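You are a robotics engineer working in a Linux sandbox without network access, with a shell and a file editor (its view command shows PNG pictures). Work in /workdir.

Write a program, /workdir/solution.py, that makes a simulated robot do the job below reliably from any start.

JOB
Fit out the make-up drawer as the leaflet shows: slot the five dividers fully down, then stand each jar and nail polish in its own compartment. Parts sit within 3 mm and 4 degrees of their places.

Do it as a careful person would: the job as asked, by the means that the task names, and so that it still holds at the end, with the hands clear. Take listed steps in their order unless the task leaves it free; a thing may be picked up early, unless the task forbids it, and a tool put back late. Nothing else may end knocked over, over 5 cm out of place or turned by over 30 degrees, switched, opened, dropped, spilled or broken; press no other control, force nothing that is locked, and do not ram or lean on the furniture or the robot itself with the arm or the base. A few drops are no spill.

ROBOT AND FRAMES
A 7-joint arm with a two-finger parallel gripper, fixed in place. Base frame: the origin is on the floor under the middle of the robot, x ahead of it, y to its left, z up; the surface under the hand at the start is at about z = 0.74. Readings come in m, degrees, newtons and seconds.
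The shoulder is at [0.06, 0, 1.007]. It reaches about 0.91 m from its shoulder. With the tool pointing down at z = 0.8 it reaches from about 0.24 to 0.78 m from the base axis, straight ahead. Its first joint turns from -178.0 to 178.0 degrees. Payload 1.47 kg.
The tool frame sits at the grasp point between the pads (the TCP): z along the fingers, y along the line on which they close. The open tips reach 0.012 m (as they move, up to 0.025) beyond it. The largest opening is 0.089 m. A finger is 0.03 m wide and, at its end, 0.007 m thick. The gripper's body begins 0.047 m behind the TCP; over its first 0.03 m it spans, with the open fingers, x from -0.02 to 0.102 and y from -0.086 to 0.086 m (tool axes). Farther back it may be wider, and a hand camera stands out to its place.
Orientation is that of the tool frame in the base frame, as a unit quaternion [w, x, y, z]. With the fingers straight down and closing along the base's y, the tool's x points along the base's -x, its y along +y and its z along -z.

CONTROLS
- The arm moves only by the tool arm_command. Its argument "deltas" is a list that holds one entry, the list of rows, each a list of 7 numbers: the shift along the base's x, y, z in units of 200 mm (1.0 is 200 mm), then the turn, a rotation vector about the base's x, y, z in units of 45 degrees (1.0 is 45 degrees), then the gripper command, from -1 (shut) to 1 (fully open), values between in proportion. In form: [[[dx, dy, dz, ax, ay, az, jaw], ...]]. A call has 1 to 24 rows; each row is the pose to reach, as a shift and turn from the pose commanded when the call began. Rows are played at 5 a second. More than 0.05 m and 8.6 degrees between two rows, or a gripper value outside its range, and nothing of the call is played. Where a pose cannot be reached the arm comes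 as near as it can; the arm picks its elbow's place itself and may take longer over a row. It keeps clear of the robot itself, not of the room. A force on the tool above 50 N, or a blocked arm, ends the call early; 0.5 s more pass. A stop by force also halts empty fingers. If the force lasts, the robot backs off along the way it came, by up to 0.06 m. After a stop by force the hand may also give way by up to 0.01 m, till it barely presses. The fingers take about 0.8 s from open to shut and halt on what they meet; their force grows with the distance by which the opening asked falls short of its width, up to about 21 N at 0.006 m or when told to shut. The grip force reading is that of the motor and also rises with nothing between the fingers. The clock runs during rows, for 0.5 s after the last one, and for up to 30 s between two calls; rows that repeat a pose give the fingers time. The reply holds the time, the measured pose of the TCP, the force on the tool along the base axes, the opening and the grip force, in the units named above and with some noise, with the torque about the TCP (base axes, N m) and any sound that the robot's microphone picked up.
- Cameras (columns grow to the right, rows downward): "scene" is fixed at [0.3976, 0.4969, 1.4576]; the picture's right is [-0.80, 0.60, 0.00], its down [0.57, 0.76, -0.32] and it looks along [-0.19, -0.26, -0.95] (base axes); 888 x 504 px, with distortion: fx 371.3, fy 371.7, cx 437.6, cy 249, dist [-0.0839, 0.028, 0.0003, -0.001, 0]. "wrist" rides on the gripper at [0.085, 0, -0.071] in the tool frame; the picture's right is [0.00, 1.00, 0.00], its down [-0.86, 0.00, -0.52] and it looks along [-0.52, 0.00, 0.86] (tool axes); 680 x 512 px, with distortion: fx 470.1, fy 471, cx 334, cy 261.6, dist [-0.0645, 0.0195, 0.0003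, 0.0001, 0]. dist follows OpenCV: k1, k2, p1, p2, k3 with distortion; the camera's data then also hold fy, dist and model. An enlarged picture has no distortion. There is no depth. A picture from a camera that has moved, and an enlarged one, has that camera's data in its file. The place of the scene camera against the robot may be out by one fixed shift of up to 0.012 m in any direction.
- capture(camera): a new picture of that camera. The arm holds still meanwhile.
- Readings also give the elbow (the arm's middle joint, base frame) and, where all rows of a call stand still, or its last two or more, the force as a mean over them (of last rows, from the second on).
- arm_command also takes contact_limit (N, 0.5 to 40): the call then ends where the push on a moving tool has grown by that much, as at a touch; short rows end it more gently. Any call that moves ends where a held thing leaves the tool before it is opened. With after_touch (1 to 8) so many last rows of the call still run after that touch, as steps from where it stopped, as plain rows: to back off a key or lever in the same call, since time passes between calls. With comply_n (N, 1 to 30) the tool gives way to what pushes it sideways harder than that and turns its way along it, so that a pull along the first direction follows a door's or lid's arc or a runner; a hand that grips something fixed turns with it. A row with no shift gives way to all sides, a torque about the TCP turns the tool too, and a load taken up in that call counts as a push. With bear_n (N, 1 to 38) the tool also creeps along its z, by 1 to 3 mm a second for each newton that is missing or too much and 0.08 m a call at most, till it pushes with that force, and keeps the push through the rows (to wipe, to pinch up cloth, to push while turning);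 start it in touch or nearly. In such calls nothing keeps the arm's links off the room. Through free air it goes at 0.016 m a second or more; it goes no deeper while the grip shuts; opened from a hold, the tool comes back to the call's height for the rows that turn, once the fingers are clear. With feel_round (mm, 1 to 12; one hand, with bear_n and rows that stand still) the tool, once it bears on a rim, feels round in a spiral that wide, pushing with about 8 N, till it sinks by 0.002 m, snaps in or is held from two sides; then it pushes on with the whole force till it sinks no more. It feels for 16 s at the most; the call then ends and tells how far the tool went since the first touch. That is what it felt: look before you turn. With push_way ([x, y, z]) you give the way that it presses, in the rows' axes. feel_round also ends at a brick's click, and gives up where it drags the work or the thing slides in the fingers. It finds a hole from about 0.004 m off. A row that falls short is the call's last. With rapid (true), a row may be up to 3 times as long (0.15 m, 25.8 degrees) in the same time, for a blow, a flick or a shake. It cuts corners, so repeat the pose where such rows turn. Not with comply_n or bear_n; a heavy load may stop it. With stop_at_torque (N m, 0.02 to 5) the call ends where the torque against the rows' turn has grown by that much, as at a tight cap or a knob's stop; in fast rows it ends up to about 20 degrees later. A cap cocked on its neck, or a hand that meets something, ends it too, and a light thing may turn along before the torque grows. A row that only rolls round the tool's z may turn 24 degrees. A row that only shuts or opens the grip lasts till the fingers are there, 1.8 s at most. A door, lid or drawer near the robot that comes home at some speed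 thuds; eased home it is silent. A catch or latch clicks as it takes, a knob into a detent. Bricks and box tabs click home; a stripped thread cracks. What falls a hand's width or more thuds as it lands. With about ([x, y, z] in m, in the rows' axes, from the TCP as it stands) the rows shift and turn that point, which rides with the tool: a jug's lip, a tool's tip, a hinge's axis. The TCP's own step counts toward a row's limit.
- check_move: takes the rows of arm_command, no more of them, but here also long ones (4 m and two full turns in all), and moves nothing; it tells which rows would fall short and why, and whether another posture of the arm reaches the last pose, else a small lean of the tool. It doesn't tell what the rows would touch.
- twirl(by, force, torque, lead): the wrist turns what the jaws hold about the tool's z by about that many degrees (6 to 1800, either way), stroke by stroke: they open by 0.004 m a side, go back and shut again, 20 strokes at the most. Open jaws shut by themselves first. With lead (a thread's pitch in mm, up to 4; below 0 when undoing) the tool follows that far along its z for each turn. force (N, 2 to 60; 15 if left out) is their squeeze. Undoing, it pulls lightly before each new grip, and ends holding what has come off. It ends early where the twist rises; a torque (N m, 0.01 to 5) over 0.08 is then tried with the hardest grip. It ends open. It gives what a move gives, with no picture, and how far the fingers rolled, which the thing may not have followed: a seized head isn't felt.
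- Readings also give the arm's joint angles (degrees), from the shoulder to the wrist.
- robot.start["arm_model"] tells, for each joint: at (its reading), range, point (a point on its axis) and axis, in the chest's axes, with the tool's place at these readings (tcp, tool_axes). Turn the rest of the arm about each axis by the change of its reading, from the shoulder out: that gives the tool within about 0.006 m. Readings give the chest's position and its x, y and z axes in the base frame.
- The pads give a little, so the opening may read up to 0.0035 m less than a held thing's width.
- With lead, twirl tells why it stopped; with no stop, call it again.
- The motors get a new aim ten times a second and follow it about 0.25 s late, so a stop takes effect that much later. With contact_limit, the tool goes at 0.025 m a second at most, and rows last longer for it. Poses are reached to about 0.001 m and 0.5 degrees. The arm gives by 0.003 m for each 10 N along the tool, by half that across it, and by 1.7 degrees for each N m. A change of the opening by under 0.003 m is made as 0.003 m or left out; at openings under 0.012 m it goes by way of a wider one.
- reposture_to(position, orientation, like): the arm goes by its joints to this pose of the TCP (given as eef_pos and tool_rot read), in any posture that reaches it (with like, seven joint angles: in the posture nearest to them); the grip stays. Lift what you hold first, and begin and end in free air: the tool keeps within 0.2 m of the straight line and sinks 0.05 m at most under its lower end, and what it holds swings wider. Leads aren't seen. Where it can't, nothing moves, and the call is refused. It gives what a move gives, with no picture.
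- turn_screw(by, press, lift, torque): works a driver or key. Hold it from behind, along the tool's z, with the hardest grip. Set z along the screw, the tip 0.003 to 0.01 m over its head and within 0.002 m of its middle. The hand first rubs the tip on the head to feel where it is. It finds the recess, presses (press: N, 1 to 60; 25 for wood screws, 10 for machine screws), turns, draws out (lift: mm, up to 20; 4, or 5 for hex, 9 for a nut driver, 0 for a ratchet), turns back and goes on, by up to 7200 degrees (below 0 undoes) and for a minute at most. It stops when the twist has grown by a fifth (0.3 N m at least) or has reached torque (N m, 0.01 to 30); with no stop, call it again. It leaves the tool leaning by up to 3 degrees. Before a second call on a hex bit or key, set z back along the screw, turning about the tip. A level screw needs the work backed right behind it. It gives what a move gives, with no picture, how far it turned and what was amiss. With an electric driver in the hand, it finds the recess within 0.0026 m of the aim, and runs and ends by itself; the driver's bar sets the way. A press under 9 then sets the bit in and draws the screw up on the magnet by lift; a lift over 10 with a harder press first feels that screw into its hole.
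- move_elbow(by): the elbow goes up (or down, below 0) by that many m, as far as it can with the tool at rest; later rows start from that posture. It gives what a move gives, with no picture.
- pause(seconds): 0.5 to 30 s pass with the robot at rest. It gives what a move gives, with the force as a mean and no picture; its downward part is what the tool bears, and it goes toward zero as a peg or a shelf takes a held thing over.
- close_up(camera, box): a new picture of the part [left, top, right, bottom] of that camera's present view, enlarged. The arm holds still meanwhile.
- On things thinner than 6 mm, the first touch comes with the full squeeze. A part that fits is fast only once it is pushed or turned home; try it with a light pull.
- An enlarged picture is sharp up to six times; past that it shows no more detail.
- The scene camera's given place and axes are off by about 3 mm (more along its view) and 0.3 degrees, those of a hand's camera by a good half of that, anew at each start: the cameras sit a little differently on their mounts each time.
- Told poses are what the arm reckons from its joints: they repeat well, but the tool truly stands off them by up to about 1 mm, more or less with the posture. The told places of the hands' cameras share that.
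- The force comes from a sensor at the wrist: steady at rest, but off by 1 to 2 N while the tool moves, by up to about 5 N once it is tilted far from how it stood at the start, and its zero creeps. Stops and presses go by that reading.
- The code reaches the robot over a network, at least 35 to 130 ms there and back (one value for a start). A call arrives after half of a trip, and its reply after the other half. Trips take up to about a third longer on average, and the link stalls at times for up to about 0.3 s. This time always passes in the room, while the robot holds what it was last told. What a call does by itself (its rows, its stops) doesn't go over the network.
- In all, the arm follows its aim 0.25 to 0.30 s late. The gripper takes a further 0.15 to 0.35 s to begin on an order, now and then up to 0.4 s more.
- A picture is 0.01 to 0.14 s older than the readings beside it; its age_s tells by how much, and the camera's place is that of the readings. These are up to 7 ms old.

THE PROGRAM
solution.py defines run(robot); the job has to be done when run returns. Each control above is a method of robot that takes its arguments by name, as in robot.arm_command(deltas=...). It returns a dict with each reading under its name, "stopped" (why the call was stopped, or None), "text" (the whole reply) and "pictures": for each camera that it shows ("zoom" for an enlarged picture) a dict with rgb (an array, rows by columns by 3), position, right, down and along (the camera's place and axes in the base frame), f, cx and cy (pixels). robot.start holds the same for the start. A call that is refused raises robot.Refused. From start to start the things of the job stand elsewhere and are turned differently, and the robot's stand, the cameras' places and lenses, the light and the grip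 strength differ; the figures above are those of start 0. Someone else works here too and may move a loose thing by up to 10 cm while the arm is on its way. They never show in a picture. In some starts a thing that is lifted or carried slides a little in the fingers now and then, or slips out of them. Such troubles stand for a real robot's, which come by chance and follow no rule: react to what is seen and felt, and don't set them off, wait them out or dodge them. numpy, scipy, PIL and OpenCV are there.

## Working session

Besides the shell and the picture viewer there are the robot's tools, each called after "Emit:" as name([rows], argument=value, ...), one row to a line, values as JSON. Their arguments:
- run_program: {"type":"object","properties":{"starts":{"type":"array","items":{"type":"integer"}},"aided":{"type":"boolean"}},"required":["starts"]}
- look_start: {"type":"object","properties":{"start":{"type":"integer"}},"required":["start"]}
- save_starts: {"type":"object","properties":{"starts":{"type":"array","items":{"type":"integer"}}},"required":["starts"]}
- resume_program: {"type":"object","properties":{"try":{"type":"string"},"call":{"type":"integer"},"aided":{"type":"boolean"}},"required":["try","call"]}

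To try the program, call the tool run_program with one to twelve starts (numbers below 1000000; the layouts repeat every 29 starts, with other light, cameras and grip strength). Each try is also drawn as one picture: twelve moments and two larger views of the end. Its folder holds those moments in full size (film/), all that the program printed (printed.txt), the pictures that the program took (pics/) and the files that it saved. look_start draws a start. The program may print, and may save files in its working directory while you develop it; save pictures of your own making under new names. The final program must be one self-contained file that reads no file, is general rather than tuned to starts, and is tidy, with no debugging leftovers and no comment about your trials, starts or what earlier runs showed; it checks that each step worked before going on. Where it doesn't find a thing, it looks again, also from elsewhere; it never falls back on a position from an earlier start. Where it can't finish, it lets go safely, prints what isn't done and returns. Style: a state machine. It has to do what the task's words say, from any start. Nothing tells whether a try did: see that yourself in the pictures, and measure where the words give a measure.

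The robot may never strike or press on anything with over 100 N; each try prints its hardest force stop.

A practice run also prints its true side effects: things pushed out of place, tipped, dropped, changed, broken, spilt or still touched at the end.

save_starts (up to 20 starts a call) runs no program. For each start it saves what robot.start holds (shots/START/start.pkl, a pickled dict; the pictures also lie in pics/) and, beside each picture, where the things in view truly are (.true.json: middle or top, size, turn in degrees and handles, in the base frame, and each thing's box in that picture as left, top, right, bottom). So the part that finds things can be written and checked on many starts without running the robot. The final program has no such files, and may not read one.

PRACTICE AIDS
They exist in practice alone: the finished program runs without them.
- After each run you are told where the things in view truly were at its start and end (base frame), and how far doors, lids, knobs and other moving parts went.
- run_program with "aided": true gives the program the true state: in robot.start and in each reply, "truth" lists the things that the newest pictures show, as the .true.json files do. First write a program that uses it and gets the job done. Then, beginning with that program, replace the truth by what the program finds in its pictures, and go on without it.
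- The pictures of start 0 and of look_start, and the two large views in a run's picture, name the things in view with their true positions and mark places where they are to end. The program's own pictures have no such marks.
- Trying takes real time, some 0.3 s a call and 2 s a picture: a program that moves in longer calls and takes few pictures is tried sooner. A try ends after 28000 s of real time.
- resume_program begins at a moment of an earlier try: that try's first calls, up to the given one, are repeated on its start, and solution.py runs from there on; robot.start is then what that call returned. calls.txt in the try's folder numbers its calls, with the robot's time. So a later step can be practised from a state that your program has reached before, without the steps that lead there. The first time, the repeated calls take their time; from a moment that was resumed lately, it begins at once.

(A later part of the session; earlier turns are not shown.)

```bash
cd /workdir; sed -n 1,560p solution.py
```

```text
"""Fit out the make-up drawer: five dividers, then the jars, then the nail polishes.

Everything is found by fitting models of the parts to pictures. The job is a state
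machine (class Job); each state checks its result and names the state that follows.
Lengths are in metres, angles in radians, poses are 4 x 4 matrices in the base frame.
"""
from dataclasses import dataclass, field, replace
from functools import cached_property, lru_cache
from itertools import combinations, islice, product

import cv2
import numpy as np
from scipy.optimize import least_squares, linear_sum_assignment
from scipy.spatial.transform import Rotation

DEG = np.pi / 180
UP = np.array([0.0, 0.0, 1.0])


# ---------------------------------------------------------------- geometry

def unit(v):
    v = np.asarray(v, float)
    return v / np.maximum(np.linalg.norm(v, axis=-1, keepdims=True), 1e-12)


def wrap(angle):
    return (angle + np.pi) % (2 * np.pi) - np.pi


def turn(vector):
    return cv2.Rodrigues(np.asarray(vector, float))[0]


def turn_vector(matrix):
    return Rotation.from_matrix(matrix).as_rotvec()


def make_pose(place=(0, 0, 0), axes=np.eye(3)):
    pose = np.eye(4)
    pose[:3, :3], pose[:3, 3] = axes, place
    return pose


def level_pose(place, yaw):
    return make_pose(place, turn(UP * yaw))


def axes_from(x, z):
    """Axes with the given z, and with x as near as it can be to the given one."""
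    z = unit(z)
    x = unit(x - z * (np.asarray(x) @ z))
    return np.column_stack([x, np.cross(z, x), z])


def apply(pose, points):
    return np.asarray(points, float) @ pose[:3, :3].T + pose[:3, 3]


def invert(pose):
    return make_pose(-pose[:3, :3].T @ pose[:3, 3], pose[:3, :3].T)


def nudge(pose, change):
    """The pose shifted by change[:3] and turned by change[3:], in its own axes."""
    return pose @ make_pose(change[:3], turn(change[3:]))


def shifted(pose, shift):
    return make_pose(pose[:3, 3] + shift, pose[:3, :3])


HALF_TURN = level_pose((0, 0, 0), np.pi)
EITHER_WAY = (np.eye(4), HALF_TURN)
UPSIDE_DOWN = make_pose(axes=turn((np.pi, 0, 0)))


def yaw_of(pose):
    return np.arctan2(pose[1, 0], pose[0, 0])


def tilt_of(pose):
    return np.arccos(np.clip(pose[2, 2], -1, 1))


def gap(a, b):
    """Distance and angle between two poses."""
    return (np.linalg.norm(a[:3, 3] - b[:3, 3]),
            np.linalg.norm(turn_vector(a[:3, :3].T @ b[:3, :3])))


def heading(yaw):
    return np.array([np.cos(yaw), np.sin(yaw), 0.0])


# ---------------------------------------------------------------- the parts

TABLE_Z = 0.740
BOARD_Z = 0.749
BOARD_HALF = (0.350, 0.180)

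# The drawer's frame: under the middle of its inside, x to the right, y to the back.
INSIDE_HALF = (0.132, 0.097)
WALL, LINER, SLOT = 0.012, 0.004, 0.005
FLOOR_TOP, LINER_TOP, WALL_TOP, FRONT_TOP = 0.006, 0.050, 0.068, 0.078
SLOTS_X = (-0.065, 0.0, 0.065)
SLOTS_Y = (-0.032, 0.032)
COMPARTMENTS = list(product((-0.0975, -0.0325, 0.0325, 0.0975), (-0.064, 0.0, 0.064)))

DIVIDER_LENGTH = {'long': 0.263, 'short': 0.193}
DIVIDER_HEIGHT, DIVIDER_THICK, CHAMFER = 0.040, 0.004, 0.002
NOTCHES = {'long': (1, SLOTS_X), 'short': (-1, SLOTS_Y)}  # from above, from below
RACK = (('long', -0.325), ('long', -0.291),
        ('short', -0.257), ('short', -0.223), ('short', -0.189))

# Turned things: rings (height, radius) of the coloured body, then of the black cap.
SHAPES = {'jar': (((0.0, 0.0238), (0.001, 0.0245), (0.055, 0.0245), (0.056, 0.0235)),),
          'nail polish': (((0.0005, 0.0176), (0.0015, 0.0179), (0.0255, 0.0179), (0.032, 0.009)),
                          ((0.032, 0.0081), (0.060, 0.0081), (0.061, 0.0073)))}
GLOSS = {'jar': 0.0, 'nail polish': 0.0008}  # how near its outline a body shows no colour
GROOVE_Z = 0.037
ITEMS = (('pink', 'jar'), ('yellow', 'jar'), ('blue', 'jar'),
         ('teal', 'nail polish'), ('purple', 'nail polish'), ('red', 'nail polish'))

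WHITE, WOOD, GREEN, OTHER = range(4)


@dataclass(eq=False)
class Body:
    """A rigid thing made of boxes: rows of low corner, high corner and material."""
    boxes: np.ndarray
    pose: np.ndarray

    def at(self, pose):
        return replace(self, pose=pose)

    def hit(self, eye, rays):
        """How far each ray goes until it meets the thing, and the material there."""
        origin, local = apply(invert(self.pose), eye), rays @ self.pose[:3, :3]
        inverse = 1 / np.where(abs(local) < 1e-9, 1e-9, local)[:, None]
        a, b = (self.boxes[:, :3] - origin) * inverse, (self.boxes[:, 3:6] - origin) * inverse
        enter, leave = np.minimum(a, b).max(2), np.maximum(a, b).min(2)
        enter[(enter > leave) | (enter < 0)] = np.inf
        return enter.min(1), self.boxes[enter.argmin(1), 6]

    def distance(self, points):
        """The least distance of some points from the thing."""
        local = apply(invert(self.pose), points)
        apart = np.maximum(self.boxes[:, :3] - local.max(0), local.min(0) - self.boxes[:, 3:6]).max(1)
        boxes = self.boxes[apart <= max(0.03, apart.min())]
        beyond = np.maximum(boxes[:, :3] - local[:, None], local[:, None] - boxes[:, 3:6])
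        return (np.linalg.norm(np.maximum(beyond, 0), axis=2) + np.minimum(beyond.max(2), 0)).min()


@dataclass(eq=False)
class Turned:
    """A jar or a nail polish. Its frame lies in the middle of its foot, with z along its axis."""
    colour: str
    kind: str
    pose: np.ndarray

    def at(self, pose):
        return replace(self, pose=pose)

    @property
    def cylinders(self):
        """Low end, high end and radius of the body and of the cap."""
        return [(rings[0][0], rings[-1][0], rings[1][1]) for rings in SHAPES[self.kind]]

    @property
    def middle(self):
        return apply(self.pose, UP * self.cylinders[0][1] / 2)

    def hit(self, eye, rays):
        origin, local = apply(invert(self.pose), eye), rays @ self.pose[:3, :3] + 1e-9
        slope = (local[:, :2] ** 2).sum(1)
        nearest = -(local[:, :2] @ origin[:2]) / slope
        distance = np.full(len(rays), np.inf)
        for low, high, radius in self.cylinders:
            square = nearest ** 2 - (origin[:2] @ origin[:2] - (radius + 0.002) ** 2) / slope
            half = np.sqrt(np.maximum(square, 0))
            ends = np.sort((np.array([[low], [high + 0.002]]) - origin[2]) / local[:, 2], axis=0)
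            enter, leave = np.maximum(nearest - half, ends[0]), np.minimum(nearest + half, ends[1])
            distance = np.minimum(distance, np.where((enter < leave) & (enter > 0), enter, np.inf))
        return distance, np.full(len(rays), OTHER)

    def distance(self, points):
        x, y, z = apply(invert(self.pose), points).T
        beyond = np.array([(np.hypot(x, y) - radius, np.maximum(low - z, z - high))
                           for low, high, radius in self.cylinders])
        return (np.linalg.norm(np.maximum(beyond, 0), axis=1) + np.minimum(beyond.max(1), 0)).min()


@lru_cache(maxsize=None)
def ring_points(rings, count=48):
    return np.array([radius * heading(angle) + z * UP for z, radius in rings
                     for angle in np.arange(count) * 2 * np.pi / count])


def corners(low, high):
    return np.array(list(product(*zip(low, high))), float)


def box_skin(low, high, spacing):
    counts = np.ceil(np.subtract(high, low) / spacing).astype(int) + 1
    points = np.array(list(product(*map(np.linspace, low, high, counts))))
    return points[(np.isclose(points, low) | np.isclose(points, high)).any(1)]


def drawer_boxes():
    a, b = INSIDE_HALF
    boxes = [(-a, -b, 0, a, b, FLOOR_TOP, WHITE),
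             (-a - WALL, -b, 0, -a, b + WALL, WALL_TOP, WHITE),
             (a, -b, 0, a + WALL, b + WALL, WALL_TOP, WHITE),
             (-a, b, 0, a, b + WALL, WALL_TOP, WHITE),
             (-0.152, -b - WALL, 0, 0.152, -b, FRONT_TOP, WHITE),
             (-0.013, -b - WALL - 0.025, 0.026, 0.013, -b - WALL, 0.052, OTHER)]
    for y, (x0, x1) in product((-b, b - LINER), between_slots(a, SLOTS_X)):
        boxes.append((x0, y, FLOOR_TOP, x1, y + LINER, LINER_TOP, WOOD))
    for x, (y0, y1) in product((-a, a - LINER), between_slots(b, SLOTS_Y)):
        boxes.append((x, y0, FLOOR_TOP, x + LINER, y1, LINER_TOP, WOOD))
    return np.array(boxes)


def between_slots(half, slots):
    ends = [-half] + [s + side * SLOT / 2 for s in slots for side in (-1, 1)] + [half]
    return list(zip(ends[::2], ends[1::2]))


def divider_boxes(kind):
    """A divider about its middle, with x along it and z up."""
    a, t, h = DIVIDER_LENGTH[kind] / 2, DIVIDER_THICK / 2, DIVIDER_HEIGHT / 2
    way, slots = NOTCHES[kind]
    spans = [(-a + CHAMFER, a - CHAMFER, 0, -h), (-a, a, 0, -h + CHAMFER)]
    for x0, x1 in between_slots(a, slots):
        spans += [(x0, x1, 0, h - CHAMFER), (x0 + CHAMFER, x1 - CHAMFER, 0, h)]
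    return np.array([(x0, -t, min(way * z0, way * z1), x1, t, max(way * z0, way * z1), WOOD)
                     for x0, x1, z0, z1 in spans])


def board_boxes():
    a, b = BOARD_HALF
    boxes = [(-a, -b, TABLE_Z - BOARD_Z, a, b, 0, GREEN)]
    for (kind, x), side in product(RACK, (-1, 1)):
        y = side * (DIVIDER_LENGTH[kind] / 2 - 0.034)
        boxes.append((x - 0.009, y - 0.009, 0, x + 0.009, y + 0.009, 0.014, OTHER))
    return np.array(boxes)


def rack_pose(x):
    """Where a divider stands in its rack, in the board's frame."""
    return level_pose((x, 0, DIVIDER_HEIGHT / 2), np.pi / 2)


def slot_poses(kind):
    """Where the dividers of a kind belong, in the drawer's frame."""
    z = FLOOR_TOP + DIVIDER_HEIGHT / 2
    if kind == 'long':
        return [level_pose((0, y, z), 0) for y in SLOTS_Y]
    return [level_pose((x, 0, z), np.pi / 2) for x in SLOTS_X]


def placed_boxes(boxes, pose):
    """Boxes carried over by a pose that turns them by right angles."""
    a, b = apply(pose, boxes[:, :3]), apply(pose, boxes[:, 3:6])
    return np.column_stack([np.minimum(a, b), np.maximum(a, b), boxes[:, 6]])


# ---------------------------------------------------------------- pictures

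# Hue (degrees), its tolerance, and the range of saturation.
COLOURS = {'pink': (347, 20, 0.17, 0.56), 'blue': (213, 15, 0.38, 1.1),
           'yellow': (52, 11, 0.42, 1.1), 'red': (358, 14, 0.56, 1.1),
           'purple': (270, 26, 0.33, 1.1), 'teal': (174, 22, 0.47, 1.1),
           WOOD: (33, 14, 0.50, 1.5), GREEN: (150, 55, 0.09, 0.48)}

# Mixes of red, green and blue that are higher on the first material than on the second.
CONTRAST = {(WHITE, WOOD): (-0.45, 0, 1), (WHITE, GREEN): (1, -0.6, 0), (WOOD, GREEN): (1, -1, 0)}


def ramp(value, middle, width):
    return np.clip((value - middle) / width + 0.5, 0, 1)


def white_balance(picture):
    """Gains for red, green and blue that make the brightest parts of a picture grey."""
    colours = cv2.blur(picture['rgb'].astype(np.float32), (5, 5))[::4, ::4].reshape(-1, 3)
    colours = colours[colours.max(1) < 250]
    white = np.median(colours[colours.min(1) >= np.percentile(colours.min(1), 90)], axis=0)
    return np.minimum(white.max() / white, 1.15)


class View:
    """A picture freed of distortion, with its camera. `hidden` marks pixels of no use."""
    BORDER = 20

    def __init__(self, picture, gains):
        f, cx, cy = picture['f'], picture['cx'], picture['cy']
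        lens = np.array([[f, 0, cx], [0, picture.get('fy', f), cy], [0, 0, 1]])
        self.f, self.centre = f, np.array([cx, cy]) + self.BORDER
        flat = np.array([[f, 0, self.centre[0]], [0, f, self.centre[1]], [0, 0, 1]])
        height, width = picture['rgb'].shape[:2]
        self.size = (width + 2 * self.BORDER, height + 2 * self.BORDER)
        x, y = cv2.initUndistortRectifyMap(lens, np.array(picture.get('dist', np.zeros(5)), float),
                                           None, flat, self.size, cv2.CV_32FC1)
        self.rgb = cv2.remap((picture['rgb'] * gains).astype(np.float32), x, y, cv2.INTER_CUBIC,
                             borderMode=cv2.BORDER_REPLICATE).clip(0, 255)
        self.hidden = ((x < 1) | (y < 1) | (x > width - 2) | (y > height - 2)).astype(np.uint8)
        left, _, right = np.linalg.svd(np.column_stack([picture[k] for k in ('right', 'down', 'along')]))
        self.told = make_pose(picture['position'], left @ right)
        self.pose = self.told
        self._maps = {}

    def correct(self, mounting):
        self.pose = nudge(self.told, mounting)

    @property
    def eye(self):
        return self.pose[:3, 3]

    def project(self, points):
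        seen = (points - self.eye) @ self.pose[:3, :3]
        return seen[..., :2] / np.maximum(seen[..., 2:], 1e-3) * self.f + self.centre

    def rays(self, pixels):
        flat = (np.asarray(pixels, float) - self.centre) / self.f
        return unit(np.concatenate([flat, np.ones_like(flat[..., :1])], -1) @ self.pose[:3, :3].T)

    def on_level(self, pixels, z):
        rays = self.rays(pixels)
        return self.eye + rays * (z - self.eye[2]) / np.minimum(rays[..., 2:], -1e-3)

    @staticmethod
    def sample(image, pixels, outside=0.0):
        grid = pixels.reshape(pixels.shape[0], -1, 2).astype(np.float32)
        values = cv2.remap(image, grid, None, cv2.INTER_LINEAR, borderValue=(outside,) * 3)
        return values.reshape(pixels.shape[:-1] + image.shape[2:])

    def shows(self, pixels):
        return self.sample(self.hidden, pixels, 1) == 0

    def outline(self, points):
        """The convex outline of some points in the picture."""
        return cv2.convexHull(self.project(points).clip(-2e4, 2e4).astype(np.float32))[:, 0]

    def hide(self, points):
        cv2.fillConvexPoly(self.hidden, self.outline(points).round().astype(np.int32), 1)

    @cached_property
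    def hsv(self):
        return cv2.split(cv2.cvtColor(cv2.GaussianBlur(self.rgb, (0, 0), 0.8) / 255, cv2.COLOR_RGB2HSV))

    @cached_property
    def darkness(self):
        return -0.6 * np.log(cv2.GaussianBlur(self.rgb, (0, 0), 0.6).max(2) + 12)

    def likeness(self, colour):
        """How much each pixel looks like a colour or a material, from 0 to 1."""
        if colour not in self._maps:
            hue, saturation, value = self.hsv
            if colour == WHITE:
                like = ramp(-saturation, -0.30, 0.12) * ramp(value, 0.45, 0.6) * (1 - self.likeness(GREEN))
            else:
                middle, tolerance, low, high = COLOURS[colour]
                if colour == WOOD:  # light makes wood paler, and shade makes white browner
                    saturation = saturation + 0.28 * value
                off = abs((hue - middle + 180) % 360 - 180)
                like = (ramp(-off, -tolerance, 6) * ramp(saturation, low, 0.08)
                        * ramp(-saturation, -high, 0.08) * ramp(value, 0.08, 0.05))
            self._maps[colour] = like.astype(np.float32)
        return self._maps[colour]


# ---------------------------------------------------------------- fitting models to pictures

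def cast(eye, rays, things, ground):
    """The material that each ray meets first, and how far away."""
    material = np.full(len(rays), ground)
    distance = (TABLE_Z - eye[2]) / np.minimum(rays[:, 2], -1e-3)
    for thing in things:
        far, kind = thing.hit(eye, rays)
        nearer = far < distance
        material[nearer], distance[nearer] = kind[nearer], far[nearer]
    return material, distance


def search_level(view, start, pattern, reach, yaws, step):
    """Try a grid of level poses round `start`; return the best and its score (0 to 1).

    pattern(pose) lists pairs of an image and the points where that image should be bright."""
    span = np.arange(-reach, reach + step / 2, step)
    shifts = np.array([(x, y, 0) for x, y in product(span, span) if np.hypot(x, y) <= reach + step / 2])
    moved = (shifts @ view.pose[:3, :3]).astype(np.float32)
    best = (start, 0.0)
    for yaw in yaws:
        pose, scores = start @ level_pose((0, 0, 0), yaw), []
        for image, points in pattern(pose):
            spots = ((points - view.eye) @ view.pose[:3, :3]).astype(np.float32) + moved[:, None]
            pixels = spots[..., :2] / np.maximum(spots[..., 2:], 1e-3) * view.f + view.centre
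            scores.append(view.sample(image, pixels, 0.35).mean(1))
        score = np.mean(scores, 0)
        if score.max() > best[1]:
            best = (shifted(pose, shifts[score.argmax()]), float(score.max()))
    return best


def search_body(view, body, reach, yaws, step, ground):
    """search_level for a thing made of boxes, by the colours of its materials."""
    low, high = body.boxes[:, :3].min(0), body.boxes[:, 3:6].max(0)
    margin = np.array([0.03, 0.03, 0])
    aims = np.random.default_rng(0).uniform(low - margin, high + margin, (2000, 3))
    blur = max(0.5, 0.4 * step * view.f / np.linalg.norm(body.pose[:3, 3] - view.eye))
    images = {m: cv2.GaussianBlur(np.where(view.hidden, np.float32(0.35), view.likeness(m)), (0, 0), blur)
              for m in (WHITE, WOOD, GREEN)}

    def pattern(pose):
        rays = unit(apply(pose, aims) - view.eye)
        material, distance = cast(view.eye, rays, [body.at(pose)], ground)
        points = view.eye + rays * distance[:, None]
        return [(image, points[material == m][:160]) for m, image in images.items() if (material == m).sum() > 10]
    return search_level(view, body.pose, pattern, reach, yaws, step)


def seek_body(view, body, reach, yaw_reach, ground=GREEN):
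    """search_body from coarse to fine."""
    step, yaw_step = np.clip(reach / 12, 0.004, 0.014), min(10 * DEG, yaw_reach / 3)
    pose, _ = search_body(view, body, reach, np.arange(-yaw_reach, yaw_reach * 1.01, yaw_step), step, ground)
    pose, _ = search_body(view, body.at(pose), 2 * step, np.linspace(-1, 1, 7) * yaw_step, step / 2.5, ground)
    return search_body(view, body.at(pose), 0.005, np.linspace(-1.5, 1.5, 7) * DEG, 0.001, ground)


def seek_drawer(view):
    """Search all of the arm's range that a view shows for the drawer, its front toward the robot."""
    best = (None, 0.0)
    for azimuth in np.arange(-180, 180, 30) * DEG:
        seed = level_pose(0.57 * heading(azimuth) + BOARD_Z * UP, azimuth - np.pi / 2)
        if view.shows(view.project(apply(seed, [(0, 0, 0), (0, 0.15, 0), (0, -0.15, 0)]))).any():
            best = max(best, seek_body(view, Body(drawer_boxes(), seed), 0.24, 90 * DEG), key=lambda b: b[1])
    pose, score = best
    if pose is not None and pose[:2, 1] @ pose[:2, 3] < 0:
        pose = pose @ level_pose((0, 0, 0), np.pi)
    return pose, score


@lru_cache(maxsize=32)
def edge_points(boxes, spacing=0.006):
    """Points along the edges of the boxes, the edges' directions, and weights.

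    Wood inside the drawer counts less: it lies in the shade, and dividers have play in their slots."""
    boxes, points, ways, weights = np.array(boxes), [], [], []
    for box, axis in product(boxes[boxes[:, 6] != OTHER], range(3)):
        length = box[3 + axis] - box[axis]
        if length > 0.012:
            along = np.linspace(0.004, length - 0.004, int(length / spacing))
            weight = 0.25 if box[6] == WOOD and WHITE in boxes[:, 6] else 1.0
        elif axis == 1 and np.all(boxes[:, 6] == WOOD):
            along, weight = [length / 2], 2.0
        else:
            continue
        for t, corner in product(along, product((0, 1), repeat=2)):
            share = np.insert(np.array(corner, float), axis, t / length)
            points.append(box[:3] + share * (box[3:6] - box[:3]))
            ways.append(np.eye(3)[axis])
            weights.append(weight)
    return np.array(points), np.array(ways), np.array(weights)


def profiles(view, image, pixels, normals, reach):
    """An image's values on short lines across an outline, at half-pixel steps."""
    steps = np.arange(-reach - 1, reach + 1.01, 0.5)
    along = normals[:, ::-1] * (1, -1)
    grid = (pixels[:, None, None] + normals[:, None, None] * steps[:, None, None]
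            + along[:, None, None] * np.array([-1.5, -0.5, 0.5, 1.5])[:, None])
    return view.sample(image, grid).mean(2), steps


def steepest(values, steps):
    """Where each profile rises most, and how much; nothing if that is at one of its ends."""
    rise = values[:, 4:] - values[:, :-4] + values[:, 3:-1] - values[:, 1:-3]
    rows, peak = np.arange(len(rise)), rise.argmax(1)
    inner = np.clip(peak, 1, rise.shape[1] - 2)
    a, b, c = rise[rows, inner - 1], rise[rows, inner], rise[rows, inner + 1]
    place = steps[2:-2][inner] + np.clip(0.25 * (a - c) / np.minimum(a - 2 * b + c, -1e-6), -0.5, 0.5)
    return place, np.where(peak == inner, b, 0.0)


@dataclass
class Marks:
    """Edge points of a model, each with the spot and normal found for it in a view."""
    view: View
    points: np.ndarray
    pixels: np.ndarray
    normals: np.ndarray
    weights: np.ndarray
    expected: int
    slack: float = 1.5

    def misses(self, pose):
        return ((self.view.project(apply(pose, self.points)) - self.pixels) * self.normals).sum(1)


def box_marks(view, body, others, reach):
    """Look for the edges of a thing made of boxes where it stands out against another material."""
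    points, ways, weights = edge_points(tuple(map(tuple, body.boxes)))
    world = apply(body.pose, points)
    pixels = view.project(world)
    along = view.project(apply(body.pose, points + ways * 0.001)) - pixels
    normals = unit(along)[:, ::-1] * (-1, 1)
    keep = ((np.linalg.norm(along, axis=1) > 0.25) & view.shows(pixels + normals * (reach + 2))
            & view.shows(pixels - normals * (reach + 2)))
    sides = {}
    for offset in (-0.3, 0.3, -2.5, 2.5):
        rays = view.rays(pixels[keep] + normals[keep] * offset)
        material, distance = np.full(len(keep), OTHER), np.zeros(len(keep))
        material[keep], distance[keep] = cast(view.eye, rays, [body, *others], WHITE)
        sides[offset] = material, distance
        keep &= material != OTHER
        if offset == 0.3:
            depth = np.minimum(distance, sides[-0.3][1]) - np.linalg.norm(world - view.eye, axis=1)
            keep &= (material != sides[-0.3][0]) & (abs(depth) < 0.002) & (abs(distance - sides[-0.3][1]) > 0.003)
        elif abs(offset) > 1:
            keep &= material == sides[np.sign(offset) * 0.3][0]
    points, pixels, normals, weights = points[keep], pixels[keep], normals[keep], weights[keep]
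    if not keep.any():
        return Marks(view, points, pixels, normals, weights, 0)
    mixes = np.array([CONTRAST[b, a] if (b, a) in CONTRAST else -np.array(CONTRAST[a, b])
                      for a, b in zip(sides[-0.3][0][keep], sides[0.3][0][keep])])
    colours, steps = profiles(view, view.rgb, pixels, normals, reach)
    place, rise = steepest((colours * mixes[:, None]).sum(2), steps)
    found = rise > 10
    pixels = pixels + normals * place[:, None]
    return Marks(view, points[found], pixels[found], normals[found], weights[found], len(found))


def outline_points(view, pose, rings, count):
    """Points of a turned part that make its outline in a view, their pixels and inward normals."""
    points = ring_points(rings)
    pixels = view.project(apply(pose, points))
    loop = cv2.convexHull(pixels.astype(np.float32), returnPoints=False)[:, 0]
    loop = np.append(loop, loop[0])
    sides = np.diff(pixels[loop], axis=0)
    run = np.concatenate([[0], np.cumsum(np.linalg.norm(sides, axis=1))])
    at = np.linspace(0, run[-1], count, endpoint=False)
    points = np.column_stack([np.interp(at, run, column) for column in points[loop].T])
    normals = unit(sides)[np.searchsorted(run, at, 'right') - 1][:, ::-1] * (-1, 1)
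    return points, view.project(apply(pose, points)), normals


def in_sight(view, item, points, normals, others, cover):
    """Which points of an item's edge are hidden neither by other things nor by the rings `cover`."""
    world = apply(item.pose, points)
    pixels = view.project(world)
    keep = view.shows(pixels + normals * 3) & view.shows(pixels - normals * 3)
    for offset in (-1.5, 1.5):
        distance = cast(view.eye, view.rays(pixels + normals * offset), others, OTHER)[1]
        keep &= distance > np.linalg.norm(world - view.eye, axis=1) - 0.008
    if cover:
        outline = view.outline(apply(item.pose, ring_points(cover)))
        keep &= [cv2.pointPolygonTest(outline, tuple(p), True) < -2.5 for p in pixels.tolist()]
    return keep
```

```bash
cd /workdir; cp solution.py dev/final_040.py; sed -n 1595,2290p solution.py | head -c 29000
```

```text
    def way_round(self, push, twist):
        """The step that a touch asks for, as a shift along and across the divider and a turn."""
        # The arm gives slantwise, so a flat touch by itself pushes the tool toward the shoulder.
        slant = 0.25 * unit(self.seat[:3, 3] * (1, 1, 0)) @ self.seat[:3, :2]
        along, across = 0.0008 * np.sign(dead_band(push[:2] + push[2] * slant, max(0.45, 0.35 * push[2])))
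        spin = np.sign(dead_band(twist[2] - twist[1] * slant[1], 0.5 * self.half))
        away = np.sign(dead_band(twist[1], 0.06))
        if self.height > LINER_TOP + 0.003 and away:
            along, spin = away * (0.0008 if along * away > 0 else 0.0015), 0
        return np.array([along, across * (0.7 if spin else 1), 0, 0, 0, 0.0004 * spin / self.half])

    def clear_snag(self, force, torque):
        """Lift a little. Drag on the way up means that it is wedged; else the push tells where to go."""
        eased, eased_torque = self.sense(0.003)
        self.drag, push = max(0.0, -eased[2]), force - eased
        if self.drag > 0.6:
            mean_torque = (torque + eased_torque) / 2
            self.comply((force + eased) / 2, mean_torque)
            change = [0, 0, 0, 0, 0.5 * DEG * np.sign(dead_band(mean_torque[1], 0.04)), 0]
        else:
            change = self.way_round(push, torque - eased_torque)
            if not change.any() and push[2] > 1.8:
                change[1], self.sweep = self.sweep, -self.sweep - 0.0007 * np.sign(self.sweep)
            elif not change.any():
                self.drag = push[2]
        self.seat = nudge(self.seat, change)
        self.arm.settle(self.tool)

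    def lower(self):
        """Go down to the floor. Returns how far over its seat the divider seems to have stopped."""
        self.arm.true_up(self.tool)
        self.zero, snags, first = self.arm.wrench, 0, self.seat
        while self.height > -0.012 and snags < self.MOST_SNAGS and gap(self.seat, first)[0] < 0.008:
            force, torque = self.sense(-0.0025 if self.height > self.NEAR_SEAT else -0.0035)
            if self.height > self.NEAR_SEAT and force[2] > self.drag + 0.9:
                snags += 1
                self.clear_snag(force, torque)
            elif force[2] > 7:
                self.height = self.arm.pose[2, 3] - (self.seat @ self.grasp)[2, 3]
                self.arm.settle(self.tool)
                return self.height
            else:
                self.comply(force, torque)
        raise Trouble('the divider does not go in')


# ---------------------------------------------------------------- the job

# How far each part of a pose may be off (x, y, z, then the turns about them) when it is fitted.
LEVEL = (0.02, 0.02, 0.0005, 0.1 * DEG, 0.1 * DEG, 3 * DEG)
LOOSE = (0.02, 0.02, 0.004, 0.5 * DEG, 0.5 * DEG, 3 * DEG)
STOOD = (0.01, 0.005, 0.0005, 0.2 * DEG, 0.1 * DEG, 2 * DEG)
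WIDE = (14, 8, 4, 2.5, 2)

ALL_GREEN = Body(np.array([(-2, -2, TABLE_Z, 2, 2, BOARD_Z, GREEN)]), np.eye(4))
TOLERANCE = 0.0022  # the 3 mm that are allowed, less the error of measuring
LEAST_SUPPORT = {'jar': 0.55, 'nail polish': 0.42}


def stood(pose):
    """A divider's pose put upright on the board, with x pointing away from the robot."""
    away = pose if pose[:2, 0] @ pose[:2, 3] > 0 else pose @ HALF_TURN
    return level_pose((*pose[:2, 3], BOARD_Z + DIVIDER_HEIGHT / 2), yaw_of(away))


@dataclass(eq=False)
class Part:
    """A divider or an item: its model, and its place in the drawer's frame."""
    name: str
    kind: str
    model: object
    place: np.ndarray = None
    done: bool = False
    astray: bool = False
    picks: int = 0
    presses: int = 0
    failures: int = 0
    missed_at: np.ndarray = None
    aimed_at: np.ndarray = None


class Job:
    """The state machine. A state is a method that returns the next one, or raises Trouble.

    scene:     find_drawer, calibrate_camera, read_leaflet, find_rack
    dividers:  find_divider, pick_divider, carry_divider, slot_divider, press_divider
    fallen:    search_divider, judge_divider, plan_rescue, push_fallen, lift_fallen, set_fallen
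    items:     survey_items, search_item, find_item, plan_move, pick_item, leave_edge,
               carry_item, set_item, check_item, inspect
    between:   choose, recover, give_up, withdraw
    """
    MOST_TROUBLES, MOST_PICKS = 30, 12

    def __init__(self, robot):
        self.arm = Arm(robot)
        self.kinematics = self.arm.kinematics
        self.drawer = self.board = self.plan = None
        self.leaflets, self.dividers, self.items = [], [], []
        self.drawer_found = self.calibrated = self.surveyed = self.inspected = False
        self.part = self.move = self.hold = self.taken_at = None
        self.close_views, self.troubles = [], 0

    def run(self):
        state = self.choose
        while state:
            try:
                state = state()
            except (Trouble, self.arm.robot.Refused, ValueError, cv2.error) as trouble:
                print(f'Trouble in {state.__name__} ({self.part.name if self.part else "scene"}): {trouble}')
                self.troubles += 1
                spare = self.MOST_TROUBLES + 4 - self.troubles
                state = self.recover if spare > 0 else self.give_up if spare == 0 else None
        self.report()

    def report(self):
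        missing = [p.name for p in self.dividers + self.items if not p.done] if self.dividers else ['all parts']
        print('Not in place: ' + ', '.join(missing) if missing else 'The drawer is fitted out.')

    # -- what is known of the scene

    def fitted_drawer(self):
        """The drawer with the dividers that are in it."""
        boxes = [placed_boxes(d.model.boxes, d.place) for d in self.dividers if d.done]
        return Body(np.vstack([self.drawer.boxes, *boxes]), self.drawer.pose)

    def surroundings(self, but=None):
        """All things that have been found, apart from the drawer and its dividers."""
        parts = [d for d in self.dividers if not d.done] + self.items
        things = [p.model for p in parts if p is not but and p.model.pose is not None]
        return [thing for thing in (self.board, *self.leaflets, *things) if thing]

    def scene(self, but=None):
        return [self.fitted_drawer(), *self.surroundings(but)]

    def in_drawer(self, x, y, z):
        return apply(self.drawer.pose, (x, y, z))

    @property
    def back(self):
        """The direction from the drawer's front to its back."""
        return yaw_of(self.drawer.pose) + np.pi / 2

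    # -- looking

    @property
    def variation(self):
        """A turn that gives other views after a failure."""
        return (0, 35, -35)[self.part.failures % 3] * DEG

    def look(self, target, distance, yaw, lean=0.0):
        """A picture of the target from the hand, which leans and turns further if it has to."""
        for swing, more in product((0, 40, -40, 90, -90, 180), range(0, 46, 5)):
            pose = camera_aim(target, distance, yaw + swing * DEG, lean + more * DEG)
            if self.kinematics.reaches(pose) and clearance(pose, FULL_OPENING, self.scene()) > 0.02:
                self.arm.travel(pose)
                self.arm.grip(FULL_OPENING)
                return self.arm.view()
        raise Trouble('there is no pose to look from')

    def track_drawer(self, view, spread=LEVEL):
        """Fit the drawer in a view, searching for it if it has been moved. What is in it goes along."""
        drawer, others = self.fitted_drawer(), self.surroundings() if self.board else [ALL_GREEN]
        fit = fit_thing([view], drawer, spread, others)
        if fit.support < 0.6:
            pose, _ = seek_body(view, drawer, 0.12, 24 * DEG)
            fit = max(fit, fit_thing([view], drawer.at(pose), spread, others, WIDE), key=lambda f: f.count)
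        self.drawer_found = fit.support > 0.5 and fit.count >= 30
        if not self.drawer_found:
            raise Trouble('the drawer is not seen')
        self.drawer.pose = level_pose((*fit.pose[:2, 3], BOARD_Z), yaw_of(fit.pose))
        for part in self.dividers + self.items:
            if part.done:
                part.model.pose = self.drawer.pose @ part.place
        return fit

    def locate(self, part, views, wanted, guess=None):
        """Find an item in some views and put its model there. Returns how well it fits, or zero."""
        others = self.scene(part)
        fit = locate_item(views, part.model.at(guess), others, wanted)
        if fit.support < LEAST_SUPPORT[part.kind]:
            return 0.0
        part.model.pose = grounded(part.model.at(fit.pose), [self.drawer, self.board])
        part.model.pose = refit_item(views, part.model, others).pose
        return fit.support

    def locate_on_floor(self, part, views):
        """The same for an item that stands in a compartment, which only the last view, from above, shows well."""
        for seed in item_seeds(views[-1:], part.model):
            x, y, _ = apply(invert(self.drawer.pose), seed)
            if abs(x) < INSIDE_HALF[0] and abs(y) < INSIDE_HALF[1]:
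                standing = part.model.at(make_pose(self.in_drawer(x, y, FLOOR_TOP)))
                fit = refit_item(views[-1:], standing, self.scene(part))
                if fit.support > 0.6:
                    part.model.pose = right_way_up(views, part.model.at(fit.pose))
                    return fit.support
        return 0.0

    def misplacement(self, part):
        """Look straight down on an item in the drawer. Returns how far it stands from its place."""
        view = self.look((self.drawer.pose @ part.place)[:3, 3], 0.27, self.back + self.variation, 31 * DEG)
        self.track_drawer(view)
        place = self.drawer.pose @ part.place
        fit = refit_item([view], part.model.at(place), self.scene(part))
        if fit.support < 0.6:
            raise Trouble(f'the {part.name} does not stand in its compartment')
        part.model.pose = fit.pose
        return gap(fit.pose, place)[0]

    # -- states: what comes next

    def choose(self):
        """Name the first step that is still to be done. An item that keeps failing waits for the others."""
        waiting = ([d for d in self.dividers if not d.done][:1]
                   or sorted((i for i in self.items if not i.done), key=lambda i: i.failures // 4))
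        self.part = next((p for p in waiting if p.picks < self.MOST_PICKS), None)
        if self.troubles >= self.MOST_TROUBLES or (waiting and not self.part):
            return self.withdraw
        if not self.drawer_found:
            return self.find_drawer
        if not self.calibrated:
            return self.calibrate_camera
        if not self.plan:
            return self.read_leaflet
        if not self.board:
            return self.find_rack
        if self.part in self.dividers:
            return self.find_divider
        if not self.surveyed:
            return self.survey_items
        if self.part:
            return self.find_item
        return self.withdraw if self.inspected else self.inspect

    def recover(self):
        """After a trouble: put back what is held, and get the hand into free air."""
        arm, part = self.arm, self.part
        if part:
            part.failures, part.astray = part.failures + 1, True
        if self.hold is not None and arm.holding:
            arm.carry(shifted(self.taken_at, UP * 0.05), max(self.taken_at[2, 3] + HOVER, 0.90), 0.06)
            arm.feel(shifted(self.taken_at, -UP * 0.003), 5)
            part.model.pose = arm.pose @ self.hold
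            self.release(arm.opening + 0.010)
        elif self.hold is not None:
            fallen = arm.pose @ self.hold
            part.model.pose, self.hold = shifted(fallen, UP * (BOARD_Z - fallen[2, 3])), None
        arm.move(arm.raised(arm.aim, Arm.TRAVEL_Z), 0.015)
        return self.choose

    def give_up(self):
        """Even recovering fails: lower what is held until it bears, right where the hand is."""
        arm = self.arm
        if self.hold is not None and arm.holding:
            arm.feel(shifted(arm.aim, UP * (TABLE_Z - arm.aim[2, 3])), 5)
            self.release(arm.opening + 0.010)
        return self.withdraw

    def withdraw(self):
        """Take the hand clear of everything. The machine ends here."""
        self.arm.move(self.arm.raised(self.arm.aim, 1.0, self.arm.free_radius))
        return None

    # -- states: getting to know the scene

    def find_drawer(self):
        """Search the scene camera's picture first, then look round with the hand."""
        arm = self.arm
        azimuths = sorted(np.arange(-90, 91, 36) * DEG, key=lambda a: -heading(a) @ arm.pose[:3, 3])
        for azimuth in (None, *azimuths):
            if azimuth is not None:
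                arm.travel(camera_aim(0.55 * heading(azimuth) + BOARD_Z * UP, 0.5, azimuth, 31 * DEG))
            pose, score = seek_drawer(arm.view('scene' if azimuth is None else 'wrist'))
            if score > 0.55:
                self.drawer = Body(drawer_boxes(), pose)
                view = self.look(self.in_drawer(0, 0.02, 0), 0.45, self.back, 31 * DEG)
                self.drawer.pose, score = seek_body(view, self.fitted_drawer(), 0.12, 24 * DEG)
                if score > 0.5:
                    self.track_drawer(view, LOOSE)
                    return self.choose
        raise Trouble('the drawer is not found')

    def calibrate_camera(self):
        """Views of the drawer from several sides tell how the hand's camera really sits."""
        fits = []
        for distance, side, lean in ((0.45, 0, 31), (0.29, 90, 10), (0.29, -90, 10), (0.29, 0, 10)):
            view = self.look(self.in_drawer(0, 0, 0.02), distance, self.back + side * DEG, lean * DEG)
            fits.append(self.track_drawer(view, LOOSE))
        self.arm.mounting = calibrate(fits)
        self.track_drawer(view)
        self.calibrated = True
        return self.choose

    def find_leaflet(self, x, y):
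        """Look for a leaflet that stands about there, in the drawer's frame. It becomes an obstacle."""
        view = self.look(self.in_drawer(0.92 * x, y + 0.03, 0.07), 0.47, self.back, 62 * DEG)
        pose, score = seek_leaflet(view, self.drawer.pose @ level_pose((x, y, TABLE_Z - BOARD_Z), 0))
        if score < 0.5:
            return None
        self.leaflets.append(Body(np.array([(-CARD_HALF, 0, -0.1, CARD_HALF, CARD_HEIGHT, 0, OTHER)]), pose @ CARD))
        return view, pose

    def read_leaflet(self):
        """Read which colour goes where, and note the leaflet beside it as an obstacle."""
        for y, x in product((0.24, 0.31, 0.17), (0, -0.12, 0.12)):
            self.leaflets = []
            found = self.find_leaflet(x, y)
            if found:
                view, pose = found
                self.plan = read_plan(self.arm.close_up(view, plan_corners(pose)), pose)
            if self.plan:
                self.arm.free_radius = pose[:3, 3] @ pose[:3, 1] - 0.07
                x, y, _ = apply(invert(self.drawer.pose), pose[:3, 3])
                self.find_leaflet(x + 2 * CARD_HALF + 0.06, y + 0.04)
                return self.choose
        raise Trouble('the leaflet cannot be read')

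    def find_rack(self):
        """Fit the board, which carries the rack with the dividers."""
        rack = [placed_boxes(divider_boxes(kind), rack_pose(x)) for kind, x in RACK]
        board = Body(np.vstack([board_boxes(), *rack]), self.drawer.pose)
        views = [self.look(self.in_drawer(0.26, 0.02, 0), 0.47, self.back, 31 * DEG)]
        for x in (-0.24, -0.14, -0.34):
            views.append(self.look(self.in_drawer(x, 0.02, 0), 0.47, self.back, 31 * DEG))
            pose, _ = seek_body(views[-1], board, 0.14, 24 * DEG, WHITE)
            fit = fit_thing(views, board.at(pose), LEVEL, [self.drawer], WIDE)
            if fit.support > 0.6:
                self.board = Body(board_boxes(), level_pose((*fit.pose[:2, 3], BOARD_Z), yaw_of(fit.pose)))
                self.dividers = [
                    Part(f'{kind} divider', kind, Body(divider_boxes(kind), self.board.pose @ rack_pose(x)))
                    for kind, x in RACK]
                self.items = [Part(f'{colour} {kind}', kind, Turned(colour, kind, None),
                                   make_pose((*self.plan[colour], FLOOR_TOP))) for colour, kind in ITEMS]
                return self.choose
        raise Trouble('the rack is not found')

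    # -- taking and aiming, for all parts

    def close_in(self, tool):
        """Bring the open fingers round the part, from just above it."""
        self.part.picks += 1
        if self.arm.feel(tool, 5, 0.004):
            self.arm.move(backed(self.arm.aim, 0.03), 0.01)
            raise Trouble('the fingers met something')

    def take(self, grasp):
        """Grip, check the width and lift."""
        arm, opening = self.arm, self.arm.asked
        arm.grip(0.0)
        if not arm.holding or not -0.005 < arm.opening - grasp.width < 0.0036:
            arm.grip(opening)
            arm.move(backed(arm.aim, 0.03), 0.01)
            raise Trouble('the part is not between the fingers')
        self.hold, self.taken_at = invert(grasp.tool), arm.aim
        arm.move(shifted(arm.aim, UP * 0.02), 0.007)

    def release(self, opening):
        self.hold = None
        self.arm.grip(opening)

    def tool_over(self, pose, height):
        """The tool's pose with the held part at a height over a pose."""
        return shifted(pose @ invert(self.hold), UP * height)

    def aim_over_place(self):
        """Follow the drawer until the held part hangs over its place."""
        part, arm = self.part, self.arm
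        for _ in range(4):
            part.model.pose = arm.pose @ self.hold
            self.track_drawer(arm.view())
            place = self.drawer.pose @ part.place
            if np.linalg.norm((place - part.model.pose)[:2, 3]) < 0.008:
                return place
            arm.carry(self.tool_over(place, HOVER), arm.aim[2, 3], 0.0)
        raise Trouble('the drawer does not stay put')

    # -- states: dividers

    def find_divider(self):
        """Look straight down on the divider where it should stand."""
        part, pose = self.part, self.part.model.pose
        if not part.astray:
            view = self.look(pose[:3, 3] + UP * 0.02, 0.29, yaw_of(stood(pose)), 31 * DEG)
            fit = fit_thing([view], part.model, STOOD, self.scene(part))
            if fit.support > 0.7 and fit.sigma[0] < 0.001:
                part.model.pose = stood(fit.pose)
                if self.divider_grasp(part):
                    return self.pick_divider
        return self.search_divider

    def search_divider(self):
        """Find a divider in any posture: first where it was last, then all along the board."""
        part = self.part
        for spot in (part.model.pose[:3, 3], *(self.in_drawer(x, 0, 0) for x in (-0.25, 0, 0.3))):
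            view = self.look(0.8 * spot + 0.2 * self.in_drawer(0, 0, 0), 0.42, self.back + self.variation, 31 * DEG)
            self.track_drawer(view)
            others = self.scene(part)
            traces = [Traces(view, others, self.board)]
            line = trace_line(traces)
            if line is not None:
                for side in (-np.pi / 2, np.pi / 2):
                    view = self.look(line[:3, 3], 0.33, yaw_of(line) + side + self.variation)
                    traces.append(Traces(view, others, self.board))
                fit = locate_divider(traces, part.kind, others)
                if fit.support > 0.55 and fit.count > 40:
                    part.model.pose, self.close_views = fit.pose, [t.view for t in traces]
                    return self.judge_divider
        raise Trouble(f'a {part.name} is not found')

    def judge_divider(self):
        """It may stand ready to be taken, or sit in a slot already; else it has to be righted."""
        part, pose, others = self.part, self.part.model.pose, self.scene(self.part)
        for slot in self.free_slots():
            x, y, z = apply(invert(self.drawer.pose @ slot), pose[:3, 3])
            askew = abs(pose[:3, 0] @ (self.drawer.pose @ slot)[:3, 1:3])
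            if (max(abs(x), abs(y), abs(z) / 4) < 0.004 and (askew < (0.025, 0.07)).all()
                    and tilt_of(pose) < 10 * DEG and part.presses < 2):
                part.place = slot
                return self.press_divider
        if tilt_of(pose) < 4 * DEG and abs(pose[2, 3] - stood(pose)[2, 3]) < 0.003:
            part.model.pose = stood(fit_thing(self.close_views, part.model.at(stood(pose)), STOOD, others).pose)
            if self.divider_grasp(part):
                return self.pick_divider
        return self.plan_rescue

    def plan_rescue(self):
        """Right a fallen divider. If there is no room for that, its neighbour goes first, or it is pushed free."""
        part = self.part
        planner = RescuePlanner(self.arm, part.model, self.scene(part), self.board, part.failures)
        rescue = planner.next_rescue(part.kind, self.drawer)
        if not rescue or part.failures > 3:
            for other in self.dividers:
                waits = other.kind == part.kind and not (other is part or other.done)
                if waits and (other.failures < part.failures if other.astray else self.divider_grasp(other)):
                    self.part, part.failures = other, 0
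                    return self.find_divider
            self.move = planner.freeing_push(part.kind)
            if self.move:
                return self.push_fallen
        if not rescue:
            raise Trouble('there is no way to take a fallen divider')
        self.move = rescue
        return self.lift_fallen

    def push_fallen(self):
        """Push a fallen divider along, to where the fingers have room round it."""
        (start, end), arm = self.move, self.arm
        arm.travel(shifted(start, UP * 0.06))
        arm.grip(0.0)
        self.close_in(start)
        arm.feel(end, 8)
        arm.move(shifted(arm.aim, 0.1 * (start - end)[:3, 3]))
        arm.move(shifted(arm.aim, UP * 0.06), 0.015)
        self.part.failures, self.part.astray = 0, True
        return self.choose

    def lift_fallen(self):
        """Take a fallen divider as planned."""
        arm, taking = self.arm, self.move.taking
        arm.grip(taking.opening)
        arm.travel(stand_off(taking.entry))
        arm.true_up(backed(taking.entry, 0.03))
        self.close_in(taking.entry)
        arm.feel(taking.tool, 8, 0.0015 if taking.give else 0.004)
        if taking.give and gap(arm.pose, taking.tool)[0] > taking.give + 0.0015:
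            raise Trouble('the fingers met something')
        self.take(self.move.grasp)
        return self.set_fallen

    def set_fallen(self):
        """Lower it until it bears, let go, and leave the way that a hand would come."""
        part, arm, setting = self.part, self.arm, self.move.setting
        arm.travel(shifted(setting.tool, UP * 0.06), 0.98)
        arm.feel(shifted(setting.tool, -UP * 0.012), 6)
        self.release(setting.opening)
        part.model.pose, part.astray, part.failures = self.move.target, tilt_of(self.move.target) > DEG, 0
        arm.feel(shifted(arm.aim, (setting.entry - setting.tool)[:3, 3]), 4)
        arm.move(backed(arm.aim, 0.045), 0.008)
        return self.choose

    def free_slots(self):
        """The slots for the present kind of divider that are still empty."""
        taken = [d.place[:3, 3] for d in self.dividers if d.done and d.kind == self.part.kind]
        return [slot for slot in slot_poses(self.part.kind) if not any(np.allclose(slot[:3, 3], t) for t in taken)]

    def divider_grasp(self, part):
        """A grasp at the middle of a standing divider, as deep as there is room for and as upright as reach allows."""
        for z, lean in product((0, 0.007), np.arange(0, 41, 4) * DEG):
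            grasp = pad_grasp(np.array([0.012 * np.tan(lean), 0, z]), DIVIDER_THICK, lean, 0.0)
            tool = part.model.pose @ grasp.tool
            if (self.kinematics.reaches(tool, shifted(tool, UP * 0.06), swing=Kinematics.SWING)
                    and clearance(tool, 0.018, self.scene(part)) > 0.002):
                return grasp
        return None

    def pick_divider(self):
        """A last look from just above, then grip it and lift it out of the rack."""
        part, arm, grasp = self.part, self.arm, self.divider_grasp(self.part)
        tool = part.model.pose @ grasp.tool
        arm.travel(shifted(tool, UP * 0.06))
        arm.grip(0.018)
        arm.true_up(shifted(tool, UP * 0.035))
        fit = fit_thing([arm.view()], part.model, (0.0002, *STOOD[1:]), self.scene(part), reaches=WIDE)
        if fit.support < 0.6 or gap(fit.pose, part.model.pose)[0] > 0.003:
            raise Trouble('the divider has moved')
        self.close_in(tool)
        self.take(grasp)
        arm.move(shifted(tool, UP * 0.06), 0.015)
        return self.carry_divider

    def carry_divider(self):
        """Bring it over the next free slot, whichever way round is easier for the wrist."""
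        part, slot = self.part, self.free_slots()[0]
        options = []
        for place in (slot, slot @ HALF_TURN):
            tool = self.tool_over(self.drawer.pose @ place, 0)
            if self.kinematics.reaches(tool, shifted(tool, UP * HOVER)):
                options.append((abs(self.kinematics.polar(tool)[3]), place))
        if not options:
            raise Trouble('the slot is out of reach')
        part.place = min(options, key=lambda o: o[0])[1]
        hover = self.tool_over(self.drawer.pose @ part.place, HOVER)
        self.arm.carry(hover, hover[2, 3], 0.06)
        return self.slot_divider

    def slot_divider(self):
        """Feel it down to the floor and let go; if it seems to stand high, it is pressed."""
        part, arm = self.part, self.arm
        stop_height = Slotting(arm, self.hold, self.aim_over_place(), DIVIDER_LENGTH[part.kind]).lower()
        self.release(0.014)
        arm.move(shifted(arm.aim, UP * 0.06))
        part.model.pose = self.drawer.pose @ part.place
        part.done = stop_height < 0.0012
        return self.choose if part.done else self.press_divider

    def press_divider(self):
        """Press on its top edge near both ends with the shut fingers; that also tells its height."""
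        part, arm, heights = self.part, self.arm, []
        part.model.pose, part.presses = self.drawer.pose @ part.place, part.presses + 1
        for x in np.array((-1, 1, -1)) * (DIVIDER_LENGTH[part.kind] / 2 - 0.035):
            press = pad_grasp(np.array([x, 0, DIVIDER_HEIGHT / 2]), 0.0, 0.0, 0.0)
            tool = min((part.model.pose @ press.tool @ spin for spin in EITHER_WAY),
                       key=lambda t: abs(wrap(self.kinematics.polar(t)[3] - 0.3)))
            if not heights:
                arm.travel(shifted(tool, UP * 0.05))
                arm.grip(0.0)
            arm.move(shifted(tool, UP * 0.05))
            arm.feel(shifted(tool, -UP * 0.006), 10)
            heights.append(arm.pose[2, 3] - tool[2, 3])
            arm.move(shifted(tool, UP * 0.05))
        if max(heights[1:]) > 0.002:
            raise Trouble('the divider is not fully down')
        part.done = True
        return self.choose

    # -- states: jars and nail polishes

    def overview(self, x):
        return self.look(self.in_drawer(x, -0.01, 0), 0.46, self.back - np.pi / 2 + self.variation, 31 * DEG)

    def survey_items(self):
        """Find all jars and nail polishes, so that the hand can keep clear of them."""
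        views = [self.overview(x) for x in (0.10, 0.32)]
        self.track_drawer(views[0])
        for part in self.items:
            self.locate(part, views, lambda seed: True)
        self.surveyed = True
        return self.choose

    def search_item(self):
        """Look over the whole table for an item, though not again where it was just missed."""
        part, views = self.part, []
        missed_at, part.missed_at = part.missed_at, None
        for x in (0.32, 0.10, -0.12, -0.34, 0.5):
            views.append(self.overview(x))
            if x == 0.10:
                self.track_drawer(views[-1])
            if len(views) > 1 and self.locate(
                    part, views[-2:], lambda seed: missed_at is None or np.linalg.norm(seed - missed_at) > 0.025):
                return self.find_item
        raise Trouble(f'the {part.name} is not found')

    def find_item(self):
        """Close views from two sides, and from above if need be, give the item's place and posture."""
        part = self.part
        if part.model.pose is None:
            return self.search_item
        guess, middle = part.model.pose, part.model.middle
        part.model.pose, part.missed_at = None, middle  # until it is seen again
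        azimuth = np.arctan2(middle[1], middle[0]) + self.variation

        def near(seed):
            return np.linalg.norm(seed - middle) < 0.16
        views = self.close_views = [self.look(middle, 0.27, azimuth + side * DEG) for side in (-55, 55)]
  
```

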